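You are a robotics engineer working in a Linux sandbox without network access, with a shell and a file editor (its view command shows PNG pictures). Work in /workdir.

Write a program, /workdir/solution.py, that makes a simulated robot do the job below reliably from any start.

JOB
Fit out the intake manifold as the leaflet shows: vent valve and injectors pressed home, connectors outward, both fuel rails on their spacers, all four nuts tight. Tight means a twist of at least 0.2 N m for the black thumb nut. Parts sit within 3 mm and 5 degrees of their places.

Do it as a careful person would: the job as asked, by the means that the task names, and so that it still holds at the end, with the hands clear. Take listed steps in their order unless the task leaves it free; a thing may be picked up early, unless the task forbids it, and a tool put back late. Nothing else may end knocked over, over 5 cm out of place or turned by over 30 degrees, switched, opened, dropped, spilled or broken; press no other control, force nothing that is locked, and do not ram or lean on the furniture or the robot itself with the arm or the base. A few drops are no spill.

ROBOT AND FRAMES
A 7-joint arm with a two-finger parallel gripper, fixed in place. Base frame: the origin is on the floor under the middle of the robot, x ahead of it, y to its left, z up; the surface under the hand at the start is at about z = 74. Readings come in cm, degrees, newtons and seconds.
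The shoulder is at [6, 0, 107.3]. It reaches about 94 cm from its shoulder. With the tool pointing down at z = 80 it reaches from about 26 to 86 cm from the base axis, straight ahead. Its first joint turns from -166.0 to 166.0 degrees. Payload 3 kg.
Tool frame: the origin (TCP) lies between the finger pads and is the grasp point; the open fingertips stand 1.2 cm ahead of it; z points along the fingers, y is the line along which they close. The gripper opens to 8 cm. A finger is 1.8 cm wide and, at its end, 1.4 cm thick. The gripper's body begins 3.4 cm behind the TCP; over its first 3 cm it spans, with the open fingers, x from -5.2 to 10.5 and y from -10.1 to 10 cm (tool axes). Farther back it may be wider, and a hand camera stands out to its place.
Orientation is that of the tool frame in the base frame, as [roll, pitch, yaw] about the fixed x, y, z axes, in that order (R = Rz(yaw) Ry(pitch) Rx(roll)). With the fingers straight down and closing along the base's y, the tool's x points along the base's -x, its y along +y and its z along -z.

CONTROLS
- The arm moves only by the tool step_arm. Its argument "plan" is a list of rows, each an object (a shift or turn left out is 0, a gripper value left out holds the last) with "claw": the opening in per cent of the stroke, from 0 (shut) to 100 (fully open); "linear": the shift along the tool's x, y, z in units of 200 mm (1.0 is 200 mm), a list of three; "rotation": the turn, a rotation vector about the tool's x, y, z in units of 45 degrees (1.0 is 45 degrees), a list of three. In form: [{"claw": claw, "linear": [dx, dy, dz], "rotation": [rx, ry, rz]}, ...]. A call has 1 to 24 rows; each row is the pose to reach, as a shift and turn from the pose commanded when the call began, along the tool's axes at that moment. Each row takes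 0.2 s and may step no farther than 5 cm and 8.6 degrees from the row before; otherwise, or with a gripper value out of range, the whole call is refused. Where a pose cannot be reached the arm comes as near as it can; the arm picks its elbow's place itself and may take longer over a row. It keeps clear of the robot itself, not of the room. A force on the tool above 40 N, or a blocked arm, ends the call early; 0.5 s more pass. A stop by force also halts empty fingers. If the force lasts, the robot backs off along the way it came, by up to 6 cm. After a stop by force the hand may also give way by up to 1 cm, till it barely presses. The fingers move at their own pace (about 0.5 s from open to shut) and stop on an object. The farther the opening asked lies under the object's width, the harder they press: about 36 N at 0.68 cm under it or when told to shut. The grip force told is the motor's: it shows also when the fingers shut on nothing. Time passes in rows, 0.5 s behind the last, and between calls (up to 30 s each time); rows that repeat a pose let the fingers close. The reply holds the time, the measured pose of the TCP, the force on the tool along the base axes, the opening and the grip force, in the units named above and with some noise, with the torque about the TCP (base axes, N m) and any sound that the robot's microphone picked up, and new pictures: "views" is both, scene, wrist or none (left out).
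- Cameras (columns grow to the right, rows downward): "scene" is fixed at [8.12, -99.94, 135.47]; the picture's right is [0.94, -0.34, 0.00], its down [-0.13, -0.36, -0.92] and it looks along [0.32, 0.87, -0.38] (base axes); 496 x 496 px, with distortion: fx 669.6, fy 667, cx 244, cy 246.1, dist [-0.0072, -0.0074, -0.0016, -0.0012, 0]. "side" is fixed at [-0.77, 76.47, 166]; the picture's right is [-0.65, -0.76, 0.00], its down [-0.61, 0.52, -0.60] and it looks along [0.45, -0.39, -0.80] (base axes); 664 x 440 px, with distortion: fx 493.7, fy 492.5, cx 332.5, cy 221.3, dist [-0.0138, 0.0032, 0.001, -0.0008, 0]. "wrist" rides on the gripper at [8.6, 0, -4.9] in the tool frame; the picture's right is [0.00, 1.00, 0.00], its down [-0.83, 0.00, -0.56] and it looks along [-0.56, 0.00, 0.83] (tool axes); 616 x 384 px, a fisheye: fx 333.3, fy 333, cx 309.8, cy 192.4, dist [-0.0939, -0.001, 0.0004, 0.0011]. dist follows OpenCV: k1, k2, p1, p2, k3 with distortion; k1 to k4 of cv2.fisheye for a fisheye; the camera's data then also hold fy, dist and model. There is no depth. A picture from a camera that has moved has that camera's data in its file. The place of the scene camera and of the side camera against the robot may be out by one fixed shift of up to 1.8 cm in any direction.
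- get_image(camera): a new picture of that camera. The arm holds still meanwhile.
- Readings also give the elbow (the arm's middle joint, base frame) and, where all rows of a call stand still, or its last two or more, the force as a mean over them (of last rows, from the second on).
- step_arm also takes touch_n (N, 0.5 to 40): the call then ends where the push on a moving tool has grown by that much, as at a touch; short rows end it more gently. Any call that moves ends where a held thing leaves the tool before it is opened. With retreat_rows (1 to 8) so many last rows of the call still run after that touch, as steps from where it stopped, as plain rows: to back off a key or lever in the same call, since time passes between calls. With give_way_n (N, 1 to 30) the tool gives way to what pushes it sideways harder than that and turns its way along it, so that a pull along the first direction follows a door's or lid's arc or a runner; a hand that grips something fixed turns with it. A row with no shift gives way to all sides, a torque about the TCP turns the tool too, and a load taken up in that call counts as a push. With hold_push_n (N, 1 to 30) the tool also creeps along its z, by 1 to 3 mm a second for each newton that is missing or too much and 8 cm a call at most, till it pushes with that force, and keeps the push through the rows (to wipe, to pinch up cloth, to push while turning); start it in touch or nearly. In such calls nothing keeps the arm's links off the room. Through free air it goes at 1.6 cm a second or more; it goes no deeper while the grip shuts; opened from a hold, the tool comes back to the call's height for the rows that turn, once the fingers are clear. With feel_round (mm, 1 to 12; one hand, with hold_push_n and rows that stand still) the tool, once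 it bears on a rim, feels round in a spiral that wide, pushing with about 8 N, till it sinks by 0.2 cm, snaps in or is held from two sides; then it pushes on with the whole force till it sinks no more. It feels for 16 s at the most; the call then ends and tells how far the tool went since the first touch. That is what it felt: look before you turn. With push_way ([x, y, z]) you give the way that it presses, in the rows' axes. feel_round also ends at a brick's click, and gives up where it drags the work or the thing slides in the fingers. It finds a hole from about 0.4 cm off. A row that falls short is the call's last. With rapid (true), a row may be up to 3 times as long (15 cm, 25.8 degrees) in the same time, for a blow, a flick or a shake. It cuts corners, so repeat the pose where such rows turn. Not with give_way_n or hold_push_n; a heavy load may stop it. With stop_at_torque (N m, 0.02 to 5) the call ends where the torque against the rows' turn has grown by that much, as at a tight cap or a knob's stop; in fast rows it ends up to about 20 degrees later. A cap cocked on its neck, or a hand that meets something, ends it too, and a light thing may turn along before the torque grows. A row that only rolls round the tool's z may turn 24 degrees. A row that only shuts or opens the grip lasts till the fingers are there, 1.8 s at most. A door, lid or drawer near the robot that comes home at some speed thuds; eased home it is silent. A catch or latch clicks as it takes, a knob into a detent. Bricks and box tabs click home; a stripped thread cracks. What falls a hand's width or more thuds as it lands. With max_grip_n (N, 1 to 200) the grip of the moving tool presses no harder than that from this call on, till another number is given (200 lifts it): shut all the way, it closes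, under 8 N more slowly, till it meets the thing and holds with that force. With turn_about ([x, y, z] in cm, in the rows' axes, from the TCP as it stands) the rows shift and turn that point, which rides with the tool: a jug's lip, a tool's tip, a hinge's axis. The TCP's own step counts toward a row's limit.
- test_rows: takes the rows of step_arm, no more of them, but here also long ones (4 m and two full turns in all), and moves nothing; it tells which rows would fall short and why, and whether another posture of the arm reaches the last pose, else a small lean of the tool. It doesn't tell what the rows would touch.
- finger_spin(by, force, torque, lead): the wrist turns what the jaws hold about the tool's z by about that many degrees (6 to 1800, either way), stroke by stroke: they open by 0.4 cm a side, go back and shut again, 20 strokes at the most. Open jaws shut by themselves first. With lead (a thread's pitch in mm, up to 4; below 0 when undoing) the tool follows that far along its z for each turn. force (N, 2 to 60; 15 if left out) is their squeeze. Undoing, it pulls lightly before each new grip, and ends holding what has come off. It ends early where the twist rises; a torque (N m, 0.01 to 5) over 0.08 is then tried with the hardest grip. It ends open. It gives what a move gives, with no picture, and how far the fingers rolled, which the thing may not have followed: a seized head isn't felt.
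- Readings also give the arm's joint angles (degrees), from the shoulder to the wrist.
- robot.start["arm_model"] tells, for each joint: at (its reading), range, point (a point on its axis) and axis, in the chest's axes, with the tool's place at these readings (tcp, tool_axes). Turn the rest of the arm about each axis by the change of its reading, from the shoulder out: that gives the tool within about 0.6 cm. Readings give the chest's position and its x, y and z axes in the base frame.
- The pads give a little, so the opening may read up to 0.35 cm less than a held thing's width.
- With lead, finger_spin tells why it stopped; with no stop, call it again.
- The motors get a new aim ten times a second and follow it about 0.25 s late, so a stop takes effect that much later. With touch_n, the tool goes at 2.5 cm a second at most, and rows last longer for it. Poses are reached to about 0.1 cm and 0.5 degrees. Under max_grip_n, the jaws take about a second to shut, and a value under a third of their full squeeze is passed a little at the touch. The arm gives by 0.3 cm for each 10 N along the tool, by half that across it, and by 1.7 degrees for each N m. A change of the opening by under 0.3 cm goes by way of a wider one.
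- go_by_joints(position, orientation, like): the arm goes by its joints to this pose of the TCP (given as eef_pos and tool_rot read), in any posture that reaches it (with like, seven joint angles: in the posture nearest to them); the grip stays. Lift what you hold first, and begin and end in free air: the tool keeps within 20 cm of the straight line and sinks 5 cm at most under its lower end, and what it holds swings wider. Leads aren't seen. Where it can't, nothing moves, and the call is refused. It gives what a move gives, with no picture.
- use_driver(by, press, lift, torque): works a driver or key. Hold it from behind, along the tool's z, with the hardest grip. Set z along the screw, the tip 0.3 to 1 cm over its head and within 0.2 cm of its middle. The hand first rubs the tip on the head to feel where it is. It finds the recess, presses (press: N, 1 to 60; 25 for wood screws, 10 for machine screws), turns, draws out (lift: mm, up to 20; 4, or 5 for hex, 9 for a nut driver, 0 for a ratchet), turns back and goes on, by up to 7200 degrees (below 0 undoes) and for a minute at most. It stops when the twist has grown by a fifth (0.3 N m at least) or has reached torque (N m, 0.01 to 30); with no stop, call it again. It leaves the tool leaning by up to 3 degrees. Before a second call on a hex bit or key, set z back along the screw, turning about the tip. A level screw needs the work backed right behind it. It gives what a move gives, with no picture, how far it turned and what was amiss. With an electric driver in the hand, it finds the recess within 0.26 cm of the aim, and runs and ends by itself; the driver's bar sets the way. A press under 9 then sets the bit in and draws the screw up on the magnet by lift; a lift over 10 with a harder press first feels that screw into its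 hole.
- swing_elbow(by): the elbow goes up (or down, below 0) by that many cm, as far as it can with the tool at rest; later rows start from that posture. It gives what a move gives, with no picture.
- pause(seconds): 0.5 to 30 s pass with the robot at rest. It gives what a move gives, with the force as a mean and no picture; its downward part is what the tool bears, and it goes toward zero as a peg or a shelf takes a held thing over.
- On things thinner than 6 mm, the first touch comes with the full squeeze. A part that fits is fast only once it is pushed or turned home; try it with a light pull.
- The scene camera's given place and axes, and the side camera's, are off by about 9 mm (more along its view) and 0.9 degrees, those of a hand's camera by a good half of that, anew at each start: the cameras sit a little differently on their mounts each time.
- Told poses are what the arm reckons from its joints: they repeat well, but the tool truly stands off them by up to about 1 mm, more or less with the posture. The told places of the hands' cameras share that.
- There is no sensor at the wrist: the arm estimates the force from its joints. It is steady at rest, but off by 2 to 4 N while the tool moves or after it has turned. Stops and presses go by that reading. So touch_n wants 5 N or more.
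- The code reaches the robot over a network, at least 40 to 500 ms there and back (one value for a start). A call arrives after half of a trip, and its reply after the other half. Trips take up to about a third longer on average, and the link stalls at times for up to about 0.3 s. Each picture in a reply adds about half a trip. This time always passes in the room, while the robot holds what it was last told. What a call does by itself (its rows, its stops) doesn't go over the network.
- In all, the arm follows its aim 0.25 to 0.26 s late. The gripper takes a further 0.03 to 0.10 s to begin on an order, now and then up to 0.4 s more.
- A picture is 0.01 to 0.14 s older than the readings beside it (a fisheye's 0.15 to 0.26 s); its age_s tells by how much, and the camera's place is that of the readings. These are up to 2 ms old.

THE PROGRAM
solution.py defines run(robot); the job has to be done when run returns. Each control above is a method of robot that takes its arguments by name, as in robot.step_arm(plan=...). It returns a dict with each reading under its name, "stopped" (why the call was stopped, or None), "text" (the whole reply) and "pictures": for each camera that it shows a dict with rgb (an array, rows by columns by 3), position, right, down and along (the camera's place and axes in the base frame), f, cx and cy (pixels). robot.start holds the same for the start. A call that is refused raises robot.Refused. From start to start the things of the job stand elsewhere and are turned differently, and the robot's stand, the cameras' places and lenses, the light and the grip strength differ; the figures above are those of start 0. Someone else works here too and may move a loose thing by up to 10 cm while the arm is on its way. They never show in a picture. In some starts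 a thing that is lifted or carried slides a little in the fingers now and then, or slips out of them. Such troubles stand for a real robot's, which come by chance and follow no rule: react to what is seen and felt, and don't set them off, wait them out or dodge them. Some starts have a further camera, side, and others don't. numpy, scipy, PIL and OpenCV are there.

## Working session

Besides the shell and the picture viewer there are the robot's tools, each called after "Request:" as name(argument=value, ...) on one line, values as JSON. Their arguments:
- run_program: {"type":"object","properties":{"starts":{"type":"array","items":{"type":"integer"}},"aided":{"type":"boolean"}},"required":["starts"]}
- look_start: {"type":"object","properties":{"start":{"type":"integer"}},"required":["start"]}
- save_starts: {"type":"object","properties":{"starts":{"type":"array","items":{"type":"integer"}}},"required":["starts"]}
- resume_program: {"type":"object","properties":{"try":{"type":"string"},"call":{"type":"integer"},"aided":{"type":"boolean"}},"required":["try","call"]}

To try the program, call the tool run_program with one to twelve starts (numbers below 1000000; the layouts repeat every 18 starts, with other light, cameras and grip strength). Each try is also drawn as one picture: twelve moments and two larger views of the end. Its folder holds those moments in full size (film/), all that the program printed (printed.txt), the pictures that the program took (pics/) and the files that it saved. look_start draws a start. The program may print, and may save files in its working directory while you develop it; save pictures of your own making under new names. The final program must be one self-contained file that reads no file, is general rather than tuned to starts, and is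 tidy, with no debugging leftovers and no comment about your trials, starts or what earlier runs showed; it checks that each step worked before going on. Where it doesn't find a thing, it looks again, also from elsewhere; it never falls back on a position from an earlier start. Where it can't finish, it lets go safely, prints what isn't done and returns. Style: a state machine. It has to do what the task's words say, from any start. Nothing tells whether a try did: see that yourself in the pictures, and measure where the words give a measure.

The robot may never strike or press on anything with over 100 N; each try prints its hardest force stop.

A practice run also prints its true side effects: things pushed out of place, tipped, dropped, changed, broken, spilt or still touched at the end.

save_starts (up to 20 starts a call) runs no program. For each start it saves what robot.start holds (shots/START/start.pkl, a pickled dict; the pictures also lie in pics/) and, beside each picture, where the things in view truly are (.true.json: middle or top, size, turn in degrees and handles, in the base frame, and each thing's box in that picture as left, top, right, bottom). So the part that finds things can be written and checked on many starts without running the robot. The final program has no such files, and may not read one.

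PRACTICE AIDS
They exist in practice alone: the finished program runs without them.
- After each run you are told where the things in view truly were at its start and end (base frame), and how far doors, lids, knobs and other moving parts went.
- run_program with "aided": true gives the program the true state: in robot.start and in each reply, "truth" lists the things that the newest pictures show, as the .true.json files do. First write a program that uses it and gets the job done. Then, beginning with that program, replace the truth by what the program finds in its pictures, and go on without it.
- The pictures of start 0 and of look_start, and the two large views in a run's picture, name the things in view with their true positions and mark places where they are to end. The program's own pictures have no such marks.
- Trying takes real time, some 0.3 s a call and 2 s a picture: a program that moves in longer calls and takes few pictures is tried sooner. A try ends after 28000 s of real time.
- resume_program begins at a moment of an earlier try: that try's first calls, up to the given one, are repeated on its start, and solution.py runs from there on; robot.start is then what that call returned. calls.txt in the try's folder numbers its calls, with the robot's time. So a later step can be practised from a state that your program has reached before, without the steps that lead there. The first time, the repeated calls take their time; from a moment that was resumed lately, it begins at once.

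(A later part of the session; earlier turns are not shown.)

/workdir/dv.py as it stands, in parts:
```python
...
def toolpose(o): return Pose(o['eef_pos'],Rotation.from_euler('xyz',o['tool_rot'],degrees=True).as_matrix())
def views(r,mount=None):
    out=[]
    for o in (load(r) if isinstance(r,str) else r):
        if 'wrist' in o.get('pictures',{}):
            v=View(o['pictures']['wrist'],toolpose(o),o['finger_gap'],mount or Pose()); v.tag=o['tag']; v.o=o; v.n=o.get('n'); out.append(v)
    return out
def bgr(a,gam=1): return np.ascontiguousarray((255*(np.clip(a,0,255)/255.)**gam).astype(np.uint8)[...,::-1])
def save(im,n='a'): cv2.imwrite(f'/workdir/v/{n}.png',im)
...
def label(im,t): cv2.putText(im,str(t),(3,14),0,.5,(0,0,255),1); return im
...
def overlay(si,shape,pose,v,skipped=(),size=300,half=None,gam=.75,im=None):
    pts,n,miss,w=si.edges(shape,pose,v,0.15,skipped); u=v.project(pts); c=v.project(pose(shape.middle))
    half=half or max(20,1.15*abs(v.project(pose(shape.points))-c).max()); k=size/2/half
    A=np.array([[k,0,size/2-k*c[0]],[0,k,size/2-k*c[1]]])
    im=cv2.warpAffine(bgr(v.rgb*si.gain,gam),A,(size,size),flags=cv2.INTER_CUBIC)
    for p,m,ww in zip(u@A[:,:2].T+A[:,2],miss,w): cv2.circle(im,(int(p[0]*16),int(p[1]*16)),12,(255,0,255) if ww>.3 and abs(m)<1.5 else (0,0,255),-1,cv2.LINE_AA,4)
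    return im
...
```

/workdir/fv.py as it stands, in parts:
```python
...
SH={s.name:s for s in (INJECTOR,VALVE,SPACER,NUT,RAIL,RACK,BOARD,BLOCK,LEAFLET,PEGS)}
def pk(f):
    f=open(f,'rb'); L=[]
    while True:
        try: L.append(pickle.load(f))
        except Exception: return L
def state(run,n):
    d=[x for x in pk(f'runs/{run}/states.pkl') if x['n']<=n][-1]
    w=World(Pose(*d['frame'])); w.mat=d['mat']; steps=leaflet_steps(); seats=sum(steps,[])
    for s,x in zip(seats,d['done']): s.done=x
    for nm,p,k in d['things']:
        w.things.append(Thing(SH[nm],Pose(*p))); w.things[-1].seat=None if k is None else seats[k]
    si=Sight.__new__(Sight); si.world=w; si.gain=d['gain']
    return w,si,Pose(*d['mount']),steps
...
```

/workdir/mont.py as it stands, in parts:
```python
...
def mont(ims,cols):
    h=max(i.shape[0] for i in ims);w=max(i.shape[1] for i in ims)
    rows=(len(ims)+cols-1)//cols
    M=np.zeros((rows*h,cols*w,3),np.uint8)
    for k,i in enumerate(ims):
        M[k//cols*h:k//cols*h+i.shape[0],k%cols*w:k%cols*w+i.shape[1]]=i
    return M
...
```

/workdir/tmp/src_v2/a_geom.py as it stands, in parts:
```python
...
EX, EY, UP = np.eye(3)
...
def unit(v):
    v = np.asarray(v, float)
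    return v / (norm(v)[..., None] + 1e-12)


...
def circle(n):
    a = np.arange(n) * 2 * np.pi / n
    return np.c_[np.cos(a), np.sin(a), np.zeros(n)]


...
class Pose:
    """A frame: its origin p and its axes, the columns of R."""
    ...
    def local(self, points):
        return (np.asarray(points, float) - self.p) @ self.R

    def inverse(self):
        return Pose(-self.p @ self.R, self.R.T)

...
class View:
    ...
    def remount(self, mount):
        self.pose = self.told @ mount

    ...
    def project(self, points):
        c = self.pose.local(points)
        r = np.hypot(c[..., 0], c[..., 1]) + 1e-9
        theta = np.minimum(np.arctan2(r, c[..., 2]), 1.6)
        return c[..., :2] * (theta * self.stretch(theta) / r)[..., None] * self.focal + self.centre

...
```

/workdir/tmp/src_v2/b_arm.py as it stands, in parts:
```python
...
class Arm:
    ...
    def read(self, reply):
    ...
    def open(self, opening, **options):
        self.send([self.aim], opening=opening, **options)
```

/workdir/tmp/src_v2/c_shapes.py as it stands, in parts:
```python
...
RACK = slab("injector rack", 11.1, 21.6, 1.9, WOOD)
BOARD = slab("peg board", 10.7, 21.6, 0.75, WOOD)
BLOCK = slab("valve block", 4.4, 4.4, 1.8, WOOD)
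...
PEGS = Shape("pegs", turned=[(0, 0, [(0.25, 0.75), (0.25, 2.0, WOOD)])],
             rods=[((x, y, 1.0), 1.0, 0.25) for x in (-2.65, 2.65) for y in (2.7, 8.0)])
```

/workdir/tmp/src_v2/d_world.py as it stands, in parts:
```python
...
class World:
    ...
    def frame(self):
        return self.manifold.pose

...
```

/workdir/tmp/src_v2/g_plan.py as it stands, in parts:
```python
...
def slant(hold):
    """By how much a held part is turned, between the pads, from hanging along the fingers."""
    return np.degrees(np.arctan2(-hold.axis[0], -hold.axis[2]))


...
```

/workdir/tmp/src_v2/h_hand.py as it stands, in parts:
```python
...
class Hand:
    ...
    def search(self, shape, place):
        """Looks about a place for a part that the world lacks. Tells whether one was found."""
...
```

View /workdir/v/a.png

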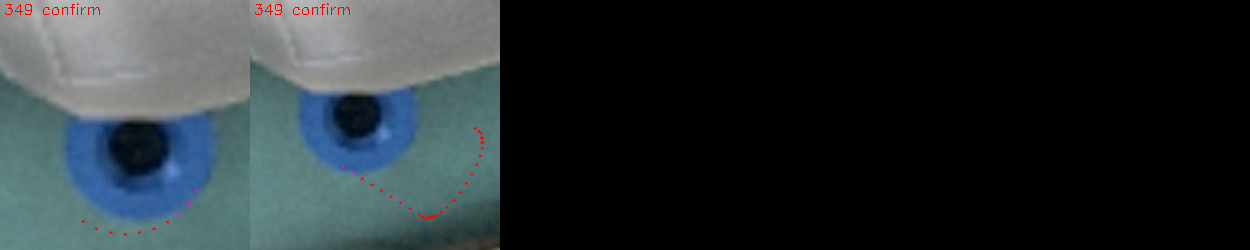

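```bash
cd /workdir && for s in 1 13 15 8; do echo "## $s"; grep -B3 -A2 "'heard': 'pop" runs/015_start$s/log.txt | sed -E "s/ t=[0-9]+\/[0-9]+\([0-9.]+\)//; s/'//g" | cut -c1-130 | head -22; done
```

```text
## 1
  #219 9  p=[44.79, 19.8, 87.94] F=[-2.0, -1.1, -0.7] gap=3.25/0  
  #220 6 {touch_n: 7} p=[44.81, 19.81, 85.51] F=[0.8, -0.4, -0.9] gap=3.25/0  
  #221 1 {max_grip_n: 200} p=[44.82, 19.79, 85.52] F=[0.9, -1.2, -0.8] gap=1.28/21  
  #222 3  p=[44.83, 19.81, 85.5] F=[0.7, -0.2, 2.3] gap=1.28/20  {heard: pop}
  #223 3  p=[44.84, 19.79, 85.51] F=[0.3, -1.3, 5.4] gap=1.28/21  {heard: snap}
  #224 3  p=[44.84, 19.79, 85.51] F=[-0.6, -1.3, 7.5] gap=1.28/21  
--
  #267 3  p=[28.53, 34.97, 83.81] F=[3.1, -4.1, 7.7] gap=3.48/20  
  #268 3  p=[28.53, 34.97, 83.81] F=[0.6, -6.0, 12.5] gap=3.48/20  
home True [ 0.11 -0.06 -0.27] snap
  #269 1  p=[28.52, 34.98, 83.81] F=[0.0, -0.6, 0.6] gap=4.38/0  {heard: pop}
  #270 4  p=[29.38, 34.01, 88.8] F=[-0.8, -0.3, -0.1] gap=4.38/0  
== CHECK injector t=664
--
  #436 7  p=[59.17, 34.2, 88.12] F=[0.3, 0.0, 0.1] gap=3.22/0  
  #437 6 {touch_n: 7} p=[59.24, 34.18, 85.58] F=[-0.2, 0.6, -0.9] gap=3.22/0  
  #438 1 {max_grip_n: 200} p=[59.22, 34.2, 85.6] F=[-0.2, 1.5, -0.5] gap=1.28/21  
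  #439 3  p=[59.23, 34.2, 85.59] F=[-0.2, 0.4, -0.2] gap=1.28/21  {heard: pop}
  #440 3  p=[59.23, 34.2, 85.6] F=[-1.5, -1.0, 3.9] gap=1.28/21  {heard: snap}
  #441 3  p=[59.23, 34.21, 85.59] F=[-3.0, -1.9, 7.5] gap=1.28/21  
## 13
  #80 3  p=[62.01, -11.68, 84.0] F=[-4.0, 1.6, 9.1] gap=3.48/22  
  #81 3  p=[62.01, -11.68, 84.0] F=[-4.7, 2.1, 11.1] gap=3.48/22  
home True [ 0.04  0.04 -0.14] snap
  #82 1  p=[61.99, -11.69, 83.98] F=[0.5, 0.8, -2.8] gap=4.37/0  {heard: pop}
  #83 4  p=[61.94, -14.06, 88.34] F=[-0.4, 0.9, -2.7] gap=4.37/0  
== CHECK injector t=243
--
  #153 9  p=[61.01, -0.34, 88.09] F=[-1.8, -0.6, 2.3] gap=3.21/0  
  #154 6 {touch_n: 7} p=[61.01, -0.33, 85.62] F=[-0.1, 0.2, 0.3] gap=3.21/0  
  #155 1 {max_grip_n: 200} p=[61.08, -0.39, 85.57] F=[1.0, -1.2, -0.3] gap=1.27/23  
  #156 3  p=[61.08, -0.37, 85.56] F=[0.5, 0.1, -0.2] gap=1.27/23  {heard: pop}
  #157 3  p=[61.09, -0.4, 85.57] F=[-0.4, -0.2, 3.6] gap=1.27/23  {heard: snap}
  #158 3  p=[61.09, -0.4, 85.57] F=[0.1, -0.1, 7.3] gap=1.27/23  
--
  #204 3  p=[40.0, -22.66, 83.74] F=[-0.2, -1.8, 9.7] gap=3.48/22  
  #205 3  p=[40.0, -22.66, 83.74] F=[-1.0, 0.0, 13.6] gap=3.48/21  
home True [ 0.09 -0.12 -0.22] snap
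  #206 1  p=[39.98, -22.66, 83.73] F=[0.5, 0.0, -1.3] gap=4.37/0  {heard: pop}
  #207 4  p=[39.9, -22.6, 88.82] F=[0.6, 1.1, -1.9] gap=4.37/0  
== CHECK injector t=534
## 15
  #294 3  p=[62.13, -26.53, 83.71] F=[-3.2, -1.0, 10.4] gap=3.50/36  
  #295 3  p=[62.13, -26.53, 83.71] F=[-4.2, -0.2, 13.1] gap=3.50/36  
home True [-0.    0.02 -0.14] snap
  #296 1  p=[62.13, -26.52, 83.7] F=[-0.7, 0.0, 0.5] gap=4.39/0  {heard: pop}
  #297 4  p=[62.35, -25.63, 88.58] F=[-0.2, -0.2, -0.3] gap=4.39/0  
== CHECK injector t=718
## 8
  #155 9  p=[59.04, -1.44, 87.93] F=[-1.4, 0.2, 1.3] gap=3.16/0  
  #156 6 {touch_n: 7} p=[59.07, -1.44, 85.41] F=[0.0, 2.2, 0.8] gap=3.16/0  
  #157 1 {max_grip_n: 200} p=[59.07, -1.42, 85.43] F=[0.1, 3.0, 0.5] gap=1.24/44  
  #158 4  p=[59.06, -1.44, 85.42] F=[1.0, -0.8, -1.1] gap=1.24/44  {heard: pop}
  #159 3  p=[59.07, -1.42, 85.43] F=[-0.6, 0.0, 3.3] gap=1.24/44  {heard: snap}
  #160 3  p=[59.08, -1.41, 85.43] F=[-2.8, -0.7, 7.6] gap=1.24/44  
--
  #193 4  p=[43.24, 14.47, 87.96] F=[-0.6, -0.6, -0.1] gap=3.24/0  
  #194 6 {touch_n: 7} p=[43.26, 14.44, 85.47] F=[0.1, -0.8, -0.1] gap=3.24/0  
  #195 1 {max_grip_n: 200} p=[43.28, 14.41, 85.48] F=[0.8, -2.4, 0.0] gap=1.24/44  
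  #196 3  p=[43.25, 14.44, 85.47] F=[0.6, -2.2, -1.1] gap=1.24/44  {heard: pop}
  #197 3  p=[43.28, 14.41, 85.48] F=[-0.4, -4.2, 3.8] gap=1.24/44  {heard: snap}
  #198 3  p=[43.28, 14.41, 85.48] F=[-1.5, -6.1, 8.9] gap=1.24/44  
```

```bash
cd /workdir && cat > pv.py <<'E'
from fv import *
# pv.py RUN n1,n2,.. cols [scale] : pictures with world overlay
run=sys.argv[1]; V=views(run); ims=[]
for n in map(int,sys.argv[2].split(',')):
    v=[v for v in V if v.n<=n][-1]; w,si,m,_=state(run,n); v.remount(m); k=float(sys.argv[4]) if sys.argv[4:] else 1
    im=cv2.resize(bgr(v.rgb*si.gain,.75),None,fx=k,fy=k,interpolation=cv2.INTER_CUBIC)
    for t in w.things[2:]:
        P=t.pose(t.shape.points[::3]) if t.shape is not PEGS else t.pose(t.shape.solids[:,:3]+UP)
        for p in v.project(P)*k+(k-1)/2:
            if abs(p).max()<5000: cv2.circle(im,(int(p[0]*16),int(p[1]*16)),10,(255,0,255),-1,cv2.LINE_AA,4)
    ims.append(label(im,v.n))
save(mont(ims,int(sys.argv[3])))
E
python3 pv.py 015_start16 208,214,218,228 2; python3 ls.py 015_start16 216:250 v | grep -E "grasp|touch" | cut -c1-150;  python3 ls.py 015_start16 340:360 v | grep -E "grasp|touch|SETB|force" | cut -c1-150; grep -n "force" runs/015_start16/log.txt | grep -v finger_spin | grep -v "changed by" | cut -c1-250 | head -3
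```

```text
grasp c4.6 w3.7/4.6 True [37.5 1.4 1.6] h-118 p9 r0
  #220 15 {touch_n: 7} p=[85.22 -4.53 77.04] F=[-1.5 -.4 1.3] gap=4.58/0 row 13: TOUCH ask
grasp c6.5 w3.7/4.6 True [37.4 1.4 1.7] h61 p-9 r-2
  #229 15 {touch_n: 7} p=[85.06 -4.51 76.98] F=[-1.3 .0 3.4] gap=4.58/0 row 13: TOUCH ask
grasp c7.5 w3.7/4.6 True [37.4 1.4 1.7] h-118 p9 r4
  #239 15 {touch_n: 7} p=[85.11 -4.47 76.89] F=[-.6 1.4 -.1] gap=4.58/0 row 14: TOUCH ask
grasp c8.9 w3.7/4.6 True [37.4 1.4 1.7] h61 p-9 r-1
  #248 15 {touch_n: 7} p=[85.27 -4.48 76.99] F=[-.2 .0 .9] gap=4.58/0 row 13: TOUCH ask
grasp c10.4 w3.7/4.6 True [37.4 1.3 1.7] h-118 p9 r1
  #345 15 {touch_n: 7} p=[85.19 -4.46 77.01] F=[-.8 -.4 -.7] gap=4.60/0 row 13: the force on the tool passed its limit at 40 N (the 
SETBACK the fingers did not get hold of the injector
grasp c10.1 w5.7/7.6 False [36.4 1.2 1.4] h-180 p9 r0
  #354 15 {touch_n: 7} p=[84.53 -3.87 75.43] F=[.2 -.7 .1] gap=7.60/0 
  #359 10 {touch_n: 6} p=[30.89 57.35 75.66] F=[.0 .2 .4] gap=1.77/35 
526:  #345 15 {'touch_n': 7} t=862/1110(2.0) p=[85.19, -4.46, 77.01] F=[-0.8, -0.4, -0.7] gap=4.60/0 stopped in row 13: the force on the tool passed its limit at 40 N (the {'stops so far': '1, the hardest at 40 N'}
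```

View /workdir/v/a.png

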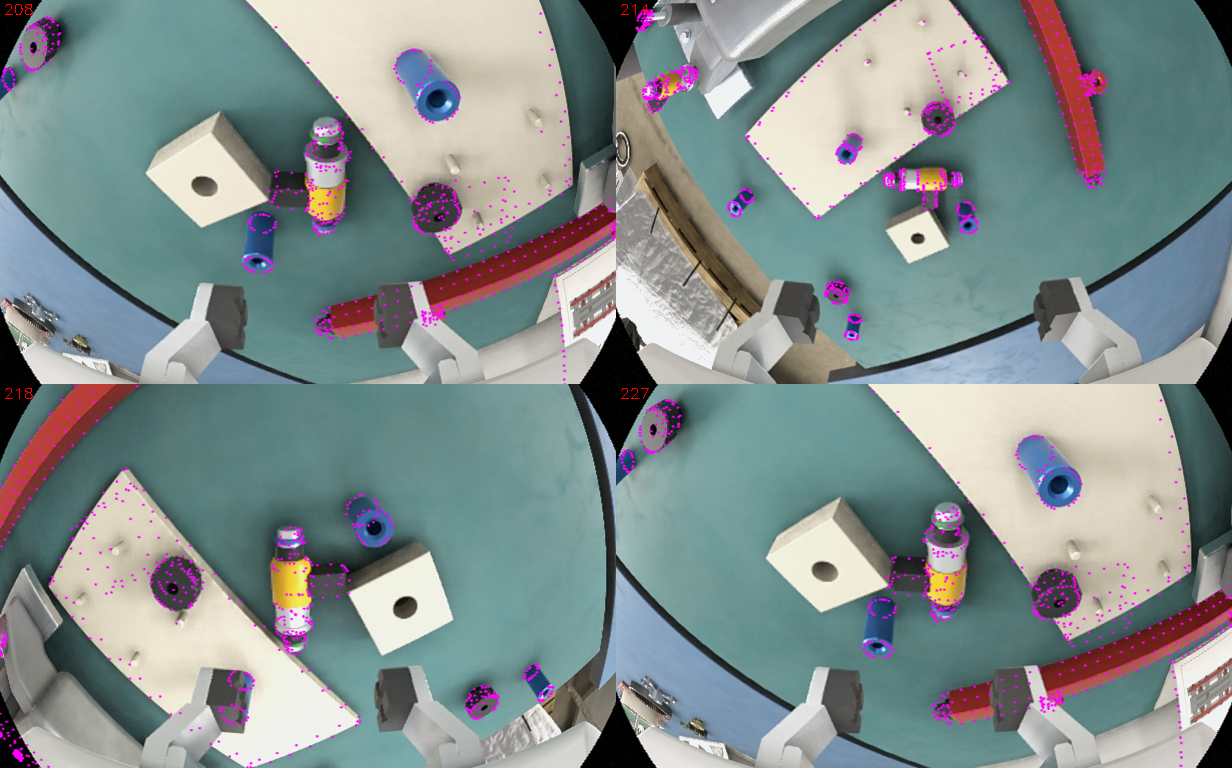

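```bash
cd /workdir && cat > st.py <<'E'
import re,glob,sys
import numpy as np
for d in sorted(glob.glob(f'runs/{sys.argv[1]}*')):
    L=open(d+'/log.txt').read().split('\n'); prev=''
    for i,l in enumerate(L):
        if l.startswith('confirm'): prev='pick '+re.search(r' (t\d+)',l)[1]
        if l.startswith('grasp'): prev+=' '+' '.join(l.split()[-2:])
        if l.startswith('=='): what=l.split()[-2][:3]
        if l.startswith('hold'): prev=re.sub(' +',' ',re.search(r'(\[.*?\] slant \S+)',l)[1])
        if "'max_grip_n': 3" in l:
            P=lambda s:np.array(eval(re.search(r'p=(\[.*?\])',s)[1])); dp=P(L[i+1])-P(l)
            m=re.search(r'(\[.*?\] slant \S+)',L[i+4]); 
            print(d[14:],l.split()[0],what,'P' if dp[2]<-1.5 and np.hypot(*dp[:2])<.5 else 'S','g'+re.search(r'gap=(\S+)',l)[1],prev,'d%.1f/%.1f'%(np.hypot(*dp[:2]),dp[2]),'stop' if 'stopped' in L[i+1] else '','->',re.sub(' +',' ',m[1]) if m else L[i+4][:40])
E
python3 st.py 015 | sed 's/slant//g; s/\[ /[/g; s/0\././g'
```

```text
1 #52 inj S g1.86/3 pick t23 p9 r3 d3.0/.7  -> [-.08 .12 .34]  .1
1 #80 inj P g3.51/3 pick t91 p0 r-3 d.0/-5.0  -> [-.08 -.77 .86]  -19.0
1 #106 inj P g3.57/4 pick t89 p0 r0 d.0/-4.5  -> [-.08 .99 .74]  22.2
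1 #143 inj P g3.57/3 pick t91 p0 r5 d.0/-5.0  -> [-.68 -.81 .57]  -29.1
1 #149 inj S g3.57/3 [-.68 -.81 .57]  -29.1 d3.2/.8 stop -> SETBACK the injector slipped out
1 #164 inj P g3.57/4 pick t89 p19 r-1 d.0/-5.2  -> [-.15 .98 .76]  16.8
1 #170 inj S g3.60/4 [-.15 .98 .76]  16.8 d3.0/.9  -> [-.36 .96 .72]  -15.4
1 #200 inj P g3.60/4 pick t91 p0 r5 d.0/-5.0  -> [.09 -.78 .64]  -14.9
1 #248 inj P g3.54/3 pick t90 p9 r0 d.1/-5.1  -> [.11 .95 .91]  18.9
1 #254 inj S g3.54/3 [.11 .95 .91]  18.9 d3.2/1.0  -> [-.23 .9 1.05]  -14.0
1 #294 inj P g3.57/3 pick t90 p0 r4 d.0/-5.1  -> [-.03 -.82 .68]  -18.7
1 #333 inj P g3.57/4 pick t89 p0 r0 d.0/-4.7  -> [-.12 .96 .67]  2.6
1 #339 inj S g3.54/4 [-.12 .96 .67]  2.6 d2.5/.5  -> [-.16 .91 .7 ]  -2.4
1 #383 spa P g1.57/3 pick t91 p0 r0 d.1/-5.1  -> [-.52 .04 -.01]  32.8
13 #43 inj P g3.51/4 pick t91 p9 r0 d.1/-4.8  -> [-.16 .87 .76]  15.0
13 #68 inj P g3.54/4 pick t90 p19 r0 d.0/-5.4  -> [-.39 -.86 1.16]  -24.3
13 #94 inj P g3.54/4 pick t90 p0 r0 d.0/-4.4  -> [-.11 -.85 .72]  -16.9
13 #121 inj P g3.54/4 pick t90 p19 r0 d.1/-5.5  -> [-.36 -.85 1.23]  -23.1
13 #187 inj P g3.54/4 pick t90 p0 r0 d.3/-4.8  -> [-.01 .86 .83]  17.9
13 #193 inj S g3.54/3 [-.01 .86 .83]  17.9 d2.4/.4  -> [-.13 .85 .94]  -.6
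13 #252 inj P g3.51/4 pick t90 p0 r-2 d.1/-5.0  -> [.05 -.84 .74]  -18.8
13 #290 inj P g3.56/4 pick t89 p0 r0 d.0/-4.5  -> [-.01 -.84 .67]  -19.2
13 #330 inj P g3.56/4 pick t89 p0 r0 d.0/-4.6  -> [-.24 -.85 1.08]  -17.7
14 #60 inj P g3.56/4 pick t90 p0 r-1 d.1/-4.5  -> [.02 .9 .5 ]  22.8
14 #146 inj P g3.59/4 pick t90 p-9 r-4 d.0/-5.3  -> [-.01 .88 .57]  23.8
14 #152 inj S g3.60/3 [-.01 .88 .57]  23.8 d3.3/1.1  -> [-.35 .87 .49]  -8.9
14 #178 inj P g3.58/4 pick t90 p0 r5 d.1/-5.3  -> [-.08 -.81 .81]  -18.9
14 #204 inj P g3.55/4 pick t90 p9 r0 d.4/-5.0  -> [.01 .85 .62]  2.4
14 #210 inj S g3.54/3 [.01 .85 .62]  2.4 d2.4/.4  -> [-.11 .9 .71]  .2
14 #236 inj P g3.56/4 pick t90 p0 r-1 d.0/-5.1  -> [-.06 .82 .94]  18.2
14 #242 inj S g3.53/4 [-.06 .82 .94]  18.2 d2.5/.4  -> [-.26 .91 1.01]  -.0
14 #266 inj P g3.55/4 pick t89 p9 r0 d.1/-4.9  -> [-.42 -.79 .94]  -2.3
14 #306 inj P g3.52/3 pick t90 p0 r-4 d.1/-5.0  -> [-.09 -.76 .93]  -18.9
15 #46 val P g1.94/5 pick t89 p0 r0 d.0/-4.2  -> [-.08 -.02 .22]  32.5
15 #74 inj P g3.54/5 pick t90 p9 r0 d.0/-4.6  -> [-.04 .85 .58]  21.4
15 #99 inj P g3.54/6 pick t90 p9 r0 d.1/-4.9  -> [-.01 -.81 .54]  -2.9
15 #135 inj P g3.57/5 pick t91 p29 r0 d.0/-5.0  -> [-.26 .89 .59]  15.4
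15 #173 inj P g3.54/5 pick t91 p0 r0 d.1/-4.9  -> [.04 -.78 .4 ]  -2.8
15 #211 inj P g3.54/5 pick t90 p0 r0 d.1/-4.5  -> [-.32 -.78 .76]  -22.6
15 #236 inj P g3.54/5 pick t89 p0 r0 d.0/-4.8  -> [-.16 -.81 .79]  -19.3
15 #274 inj P g3.54/5 pick t90 p0 r5 d.1/-5.3  -> [-.21 -.83 .77]  -23.7
15 #280 inj S g3.60/5 [-.21 -.83 .77]  -23.7 d2.8/.7  -> [-.15 -.88 .87]  7.4
15 #330 inj P g3.57/5 pick t90 p0 r5 d.0/-5.1  -> [-.09 -.83 .97]  -17.8
15 #367 spa P g1.53/5 pick t90 p0 r0 d.1/-4.8  -> [-.46 -.01 -.22]  35.1
15 #428 spa P g1.56/5 pick t82 p9 r0 d.1/-4.5  -> [-.5 -.03 . ]  26.4
16 #73 inj P g3.57/3 pick t90 p0 r0 d.1/-4.7  -> [.08 -.78 .76]  -18.8
16 #99 inj P g3.57/5 pick t90 p0 r10 d.1/-4.9  -> [-.64 -.8 .8 ]  -34.2
16 #105 inj S g3.48/5 [-.64 -.8 .8 ]  -34.2 d3.5/1.2 stop -> SETBACK the injector slipped out
16 #122 inj P g3.59/4 pick t90 p0 r-9 d.1/-5.2  -> [-.04 .88 .83]  21.1
16 #146 inj P g1.84/4 pick t91 p0 r0 d.0/-4.8  -> [.11 .06 .02]  -26.7
16 #183 inj P g3.55/4 pick t90 p0 r0 d.1/-4.5  -> [.01 .86 .51]  26.0
16 #189 inj S g3.53/6 [.01 .86 .51]  26.0 d2.7/.7  -> [-.07 .86 .54]  .6
16 #262 inj P g3.55/4 pick t91 p0 r0 d.0/-4.4  -> [-.05 .85 .45]  21.9
16 #268 inj S g3.53/6 [-.05 .85 .45]  21.9 d2.6/.8  -> [-.14 .86 .51]  -1.0
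16 #293 inj P g3.55/4 pick t90 p0 r0 d.0/-4.7  -> [.05 .81 .82]  2.0
16 #299 inj S g3.53/6 [.05 .81 .82]  2.0 d1.7/.1  -> [-.01 .84 .85]  12.6
16 #324 inj P g3.55/4 pick t89 p0 r0 d.1/-4.4  -> [.01 -.84 .21]  -23.0
16 #374 inj P g3.55/4 pick t90 p9 r0 d.0/-4.8  -> [-.12 .85 .81]  21.4
16 #380 inj S g3.51/6 [-.12 .85 .81]  21.4 d2.6/.5  -> [-.26 .87 .87]  -1.2
17 #57 inj P g3.54/4 pick t90 p0 r0 d.0/-4.8  -> [-.44 -.88 .17]  -19.0
17 #95 inj P g1.88/4 pick t58 p9 r1 d.1/-6.2  -> [1.19 .03 -.01]  -2.5
17 #122 inj P g3.53/4 pick t90 p0 r0 d.0/-4.5  -> [-.12 -.8 .82]  -21.3
17 #150 inj P g3.55/4 pick t90 p0 r0 d.0/-4.8  -> [-.31 -.81 .18]  -2.9
17 #156 inj S g3.60/3 [-.31 -.81 .18]  -2.9 d3.0/1.0  -> [-.21 -.88 .09]  11.9
17 #181 inj P g3.55/5 pick t89 p0 r0 d.1/-4.5  -> [.02 -.76 .59]  -19.0
17 #218 inj P g3.53/4 pick t90 p0 r0 d.0/-4.6  -> [-.1 -.78 .87]  -18.9
17 #284 inj P g3.58/5 pick t90 p0 r4 d.1/-5.1  -> [-.47 -.8 .41]  -27.6
17 #321 inj P g3.55/4 pick t90 p0 r0 d.0/-4.6  -> [. .87 .66]  -18.6
7 #58 inj P g1.87/3 pick t57 p19 r-16 d.1/-4.7  -> [-.78 .04 .78]  -48.2
7 #63 inj P g1.85/5 [-.78 .04 .78]  -48.2 d.0/-6.3  -> [-.99 .01 .65]  -37.9
7 #69 inj S g1.85/5 [-.99 .01 .65]  -37.9 d3.7/1.5  -> [-.48 .04 .95]  3.7
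7 #97 inj P g3.56/4 pick t91 p-19 r0 d.0/-5.4  -> [.09 .87 1. ]  22.0
7 #137 inj P g3.56/6 pick t91 p0 r-6 d.1/-5.0  -> [-.43 .87 .71]  -3.8
7 #143 inj S g3.54/5 [-.43 .87 .71]  -3.8 d3.2/.9 stop -> SETBACK the injector slipped out
7 #161 inj P g1.85/5 pick t91 p-9 r-1 d.0/-5.5  -> [.15 .09 .54]  22.5
7 #196 inj P g3.52/6 pick t89 p0 r0 d.1/-4.6  -> [.01 -.8 .66]  -21.0
7 #225 inj P g3.52/5 pick t89 p0 r0 d.0/-4.6  -> [.03 -.79 .42]  -2.8
7 #250 inj P g3.54/6 pick t90 p0 r0 d.0/-4.9  -> [-.03 .85 .68]  19.2
7 #256 inj S g3.52/6 [-.03 .85 .68]  19.2 d3.1/1.0  -> [-.34 .87 .8 ]  -12.4
7 #293 inj P g3.54/6 pick t90 p0 r1 d.0/-4.5  -> [-.03 -.86 .32]  21.4
7 #299 inj S g3.61/5 [-.03 -.86 .32]  21.4 d1.7/.2  -> [-.08 -.86 .3 ]  13.7
7 #340 inj P g3.54/4 pick t90 p0 r-1 d.1/-4.3  -> [.07 .86 .69]  2.5
7 #346 inj S g3.52/5 [.07 .86 .69]  2.5 d2.5/.5  -> [-.09 .83 .73]  -.6
8 #58 inj P g3.56/6 pick t91 p19 r0 d.1/-4.8  -> [-.19 .9 .55]  16.0
8 #86 inj P g3.52/6 pick t90 p-9 r0 d.0/-4.9  -> [.15 .88 .85]  21.0
8 #114 inj P g3.52/6 pick t90 p0 r0 d.1/-4.9  -> [.34 .9 .11]  29.6
8 #120 inj S g3.58/6 [.34 .9 .11]  29.6 d2.5/1.1 stop -> SETBACK the injector slipped out
8 #137 inj P g3.52/6 pick t90 p0 r0 d.1/-4.7  -> [.02 .89 .3 ]  22.3
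8 #175 inj P g3.52/6 pick t89 p0 r0 d.4/-4.8  -> [.06 -.74 .28]  -19.8
8 #225 inj P g3.52/6 pick t89 p0 r1 d.1/-5.0  -> [-.02 -.85 .41]  22.4
8 #231 inj S g3.60/6 [-.02 -.85 .41]  22.4 d3.1/1.0  -> [-.21 -.78 .31]  -1.4
8 #271 inj P g3.52/6 pick t90 p0 r0 d.3/-4.3  -> [-.06 .93 .33]  -19.3
8 #277 inj S g3.60/5 [-.06 .93 .33]  -19.3 d3.0/.9  -> [.06 .89 .32]  12.2
8 #317 inj P g3.54/6 pick t90 p0 r0 d.0/-4.5  -> [-.07 -.78 .27]  -19.5
8 #356 inj P g3.54/6 pick t90 p0 r0 d.1/-4.4  -> [-.03 .92 .4 ]  2.6
8 #362 inj S g3.60/5 [-.03 .92 .4 ]  2.6 d2.4/.5  -> [-.07 .95 .32]  -.3
```

```bash
cd /workdir && cat > fv2.py <<'E'
from fv import *
# fv2.py size cols run:n[:kind] ...
ims=[]
for a in sys.argv[3:]:
    run,n,*kind=a.split(':'); n=int(n); V=views(run)
    n,k,nm,p,R=[f for f in pk(f'runs/{run}/fits.pkl') if f[0]<=n and f[1].startswith(kind[0] if kind else '')][-1]
    w,si,m,_=state(run,n); v=[v for v in V if v.n<=n][-1]; v.remount(m)
    ims.append(label(overlay(si,SH[nm],Pose(p,R),v,[t for t in w.things if t.shape.name==nm],int(sys.argv[1])),'%s %d %s'%(run[-2:],n,k)))
save(mont(ims,int(sys.argv[2])))
E
python3 fv2.py 330 4 015_start1:147 015_start16:103 015_start7:141 015_start8:118 015_start8:229 015_start14:150 015_start16:187 015_start17:288; python3 ls.py 015_start8 110:121 v | cut -c1-140
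```

```text
  #110 1 {max_grip_n: 200} p=[26.55 47.83 75.42] F=[-2.7 1.8 1.1] gap=3.44/44
  #111 4 p=[25.41 48.93 78.0] F=[-.4 -.8 .2] gap=3.44/44
== RIGHT injector t=317
  #112 24 p=[57.92 14.0 90.91] F=[-1.7 1.2 -.1] gap=3.44/43
  #113 12 p=[69.96 3.15 85.66] F=[-2.5 .2 2.9] gap=3.44/43
  #114 3 {max_grip_n: 3} p=[69.96 3.15 85.66] F=[-2.8 .3 2.6] gap=3.52/6
  #115 18 {touch_n: 14} p=[70.06 3.08 80.77] F=[2.9 -2.9 -2.3] gap=3.60/4
  #116 1 {max_grip_n: 200} p=[70.07 3.08 80.76] F=[2.3 -2.3 -2.3] gap=3.52/40
  #117 8P p=[70.57 2.54 85.66] F=[2.4 -1.0 -5.1] gap=3.52/40
hold .83 [.34 .9 .11] slant 29.6 [1.23 12.95] at [22.6 .7 10.9] t30 TRUE [-.06 -.01 -.12] t28 y161.0/-27
  #118 24 p=[76.89 5.04 86.1] F=[2.1 .0 -3.5] gap=3.52/40
  #119 9 p=[71.22 -.68 84.59] F=[1.6 2.9 -6.1] gap=3.52/41
  #120 3 {max_grip_n: 3} p=[71.22 -.68 84.59] F=[1.7 2.5 -6.1] gap=3.58/6
  #121 11 {touch_n: 14} p=[69.43 1.13 85.65] F=[1.3 -.9 1.1] gap=2.46/0 row 9: the held thing left the tool; the commanded pose is
```

View /workdir/v/a.png

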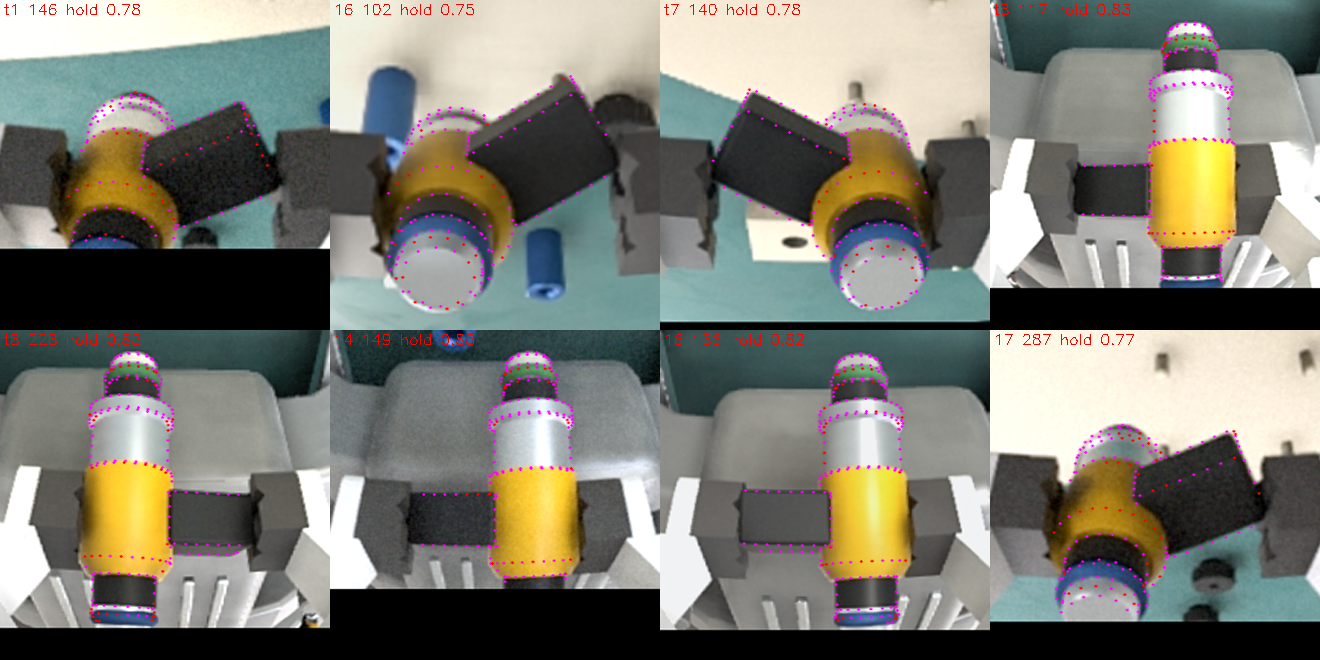

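```bash
cd /workdir && cat > st2.py <<'E'
from fv import *
for d in sorted(glob.glob(f'runs/{sys.argv[1]}*')):
    L={o['n']:o for o in pk(d+'/log.pkl')}; F=[f for f in pk(d+'/fits.pkl') if f[2]=='injector' and f[1].startswith('hold')]; out=[]
    def D(f):
        h=toolpose(L[f[0]]).inverse()@Pose(f[3],f[4]); c=h.R[:,1]; ac=unit(np.cross(EY,h.axis)); ac*=np.sign(ac[0]); e=h([0,2.63,3.95])
        return 's%d c%d e(%.1f,%.1f)'%(slant(h),np.degrees(np.arctan2(c@ac,abs(c[1]))),e[0],e[2]),slant(h)
    for n,o in L.items():
        if o.get('args',{}).get('max_grip_n')==3:
            a=[f for f in F if n-4<=f[0]<n]; b=[f for f in F if n<f[0]<=n+3]
            if a: out.append('S '+D(a[0])[0]+' > '+(D(b[0])[0] if b else 'DROP'))
    print('\n'.join(out))
E
python3 st2.py 015
```

```text
S s-29 c25 e(0.3,1.1) > DROP
S s16 c-10 e(-0.6,0.9) > s-15 c-6 e(-0.6,0.6)
S s18 c3 e(0.3,0.8) > s-14 c0 e(-0.2,1.1)
S s20 c0 e(-0.1,0.6) > s-2 c-1 e(-0.2,0.7)
S s17 c3 e(0.1,0.8) > s0 c0 e(-0.1,0.9)
S s23 c-8 e(-0.4,0.7) > s-8 c-1 e(-0.4,0.5)
S s20 c0 e(0.0,0.6) > s0 c1 e(-0.1,0.7)
S s18 c3 e(0.1,0.9) > s0 c1 e(-0.2,1.0)
S s-23 c19 e(0.6,1.2) > s7 c23 e(0.9,0.8)
S s-34 c31 e(0.5,1.6) > DROP
S s25 c2 e(0.1,0.5) > s0 c0 e(-0.0,0.5)
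S s21 c-1 e(-0.1,0.5) > s-1 c0 e(-0.1,0.5)
S s19 c3 e(0.2,0.8) > s12 c2 e(0.1,0.8)
S s21 c0 e(-0.1,0.8) > s-1 c0 e(-0.2,0.9)
S s-20 c11 e(0.2,0.4) > s11 c9 e(0.2,-0.0)
S s-48 c79 e(0.9,2.7) > s-37 c82 e(1.1,2.2)
S s-37 c82 e(1.1,2.2) > s3 c82 e(2.1,0.8)
S s-30 c27 e(0.6,1.4) > DROP
S s19 c-4 e(-0.2,0.7) > s-12 c0 e(-0.3,0.8)
S s21 c-8 e(-0.4,0.4) > s13 c-7 e(-0.4,0.4)
S s20 c2 e(0.2,0.6) > s0 c1 e(-0.0,0.7)
S s29 c-15 e(-0.3,0.5) > DROP
S s22 c-12 e(-0.6,0.6) > s-10 c-5 e(-0.5,0.3)
S s-19 c12 e(0.5,0.5) > s12 c7 e(0.4,0.2)
S s20 c-8 e(-0.4,0.5) > s0 c-6 e(-0.4,0.3)
```

```bash
cd /workdir && python3 ls.py 015_start14 330:420 | cut -c1-200; python3 pv.py 015_start14 5,12,13,6 2; python3 - <<'E'
from fv import *
for d in sorted(glob.glob('runs/015*')):
    w,si,m,_=state(d[5:],14)
    print(d,[(t.shape.name[:9],w.frame.local(t.pose.p).round()[:2].tolist()) for t in w.things if t.shape in(RACK,BOARD,BLOCK)])
E
```

```text
 H.89/-20 felt [-.08 -.01 .04] C.87 [-.09 -.12 -.08] [-1.9 1.2 .1] y96.0/-45
339 spa .87[19.3 -15.7 1.5] t1 c0.5 p-9 >c0.1 H.88/12 [. .03 .15] C.87 [.05 -.04 -.17] [-2.2 -1.3 .] y-34.0/-45
354 spa .85[14.8 16.6 1.4] t1 c0.7 p-9 >c0.1 H.87/12 [. .02 .2] C.86 [.08 .03 -.18] [.8 -.1 .2] y177.0/135 SURVEY SURVEY SURVEY LEAVETraceback (most recent call last):
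  File "/workdir/pv.py", line 5, in <module>
    v=[v for v in V if v.n<=n][-1]; w,si,m,_=state(run,n); v.remount(m); k=float(sys.argv[4]) if sys.argv[4:] else 1
                                             ~~~~~^^^^^^^
  File "/workdir/fv.py", line 10, in state
    d=[x for x in pk(f'runs/{run}/states.pkl') if x['n']<=n][-1]
      ~~~~~~~~~~~~~~~~~~~~~~~~~~~~~~~~~~~~~~~~~~~~~~~~~~~~~~^^^^
IndexError: list index out of range
Traceback (most recent call last):
  File "<stdin>", line 3, in <module>
  File "/workdir/fv.py", line 10, in state
    d=[x for x in pk(f'runs/{run}/states.pkl') if x['n']<=n][-1]
      ~~~~~~~~~~~~~~~~~~~~~~~~~~~~~~~~~~~~~~~~~~~~~~~~~~~~~~^^^^
IndexError: list index out of range
```

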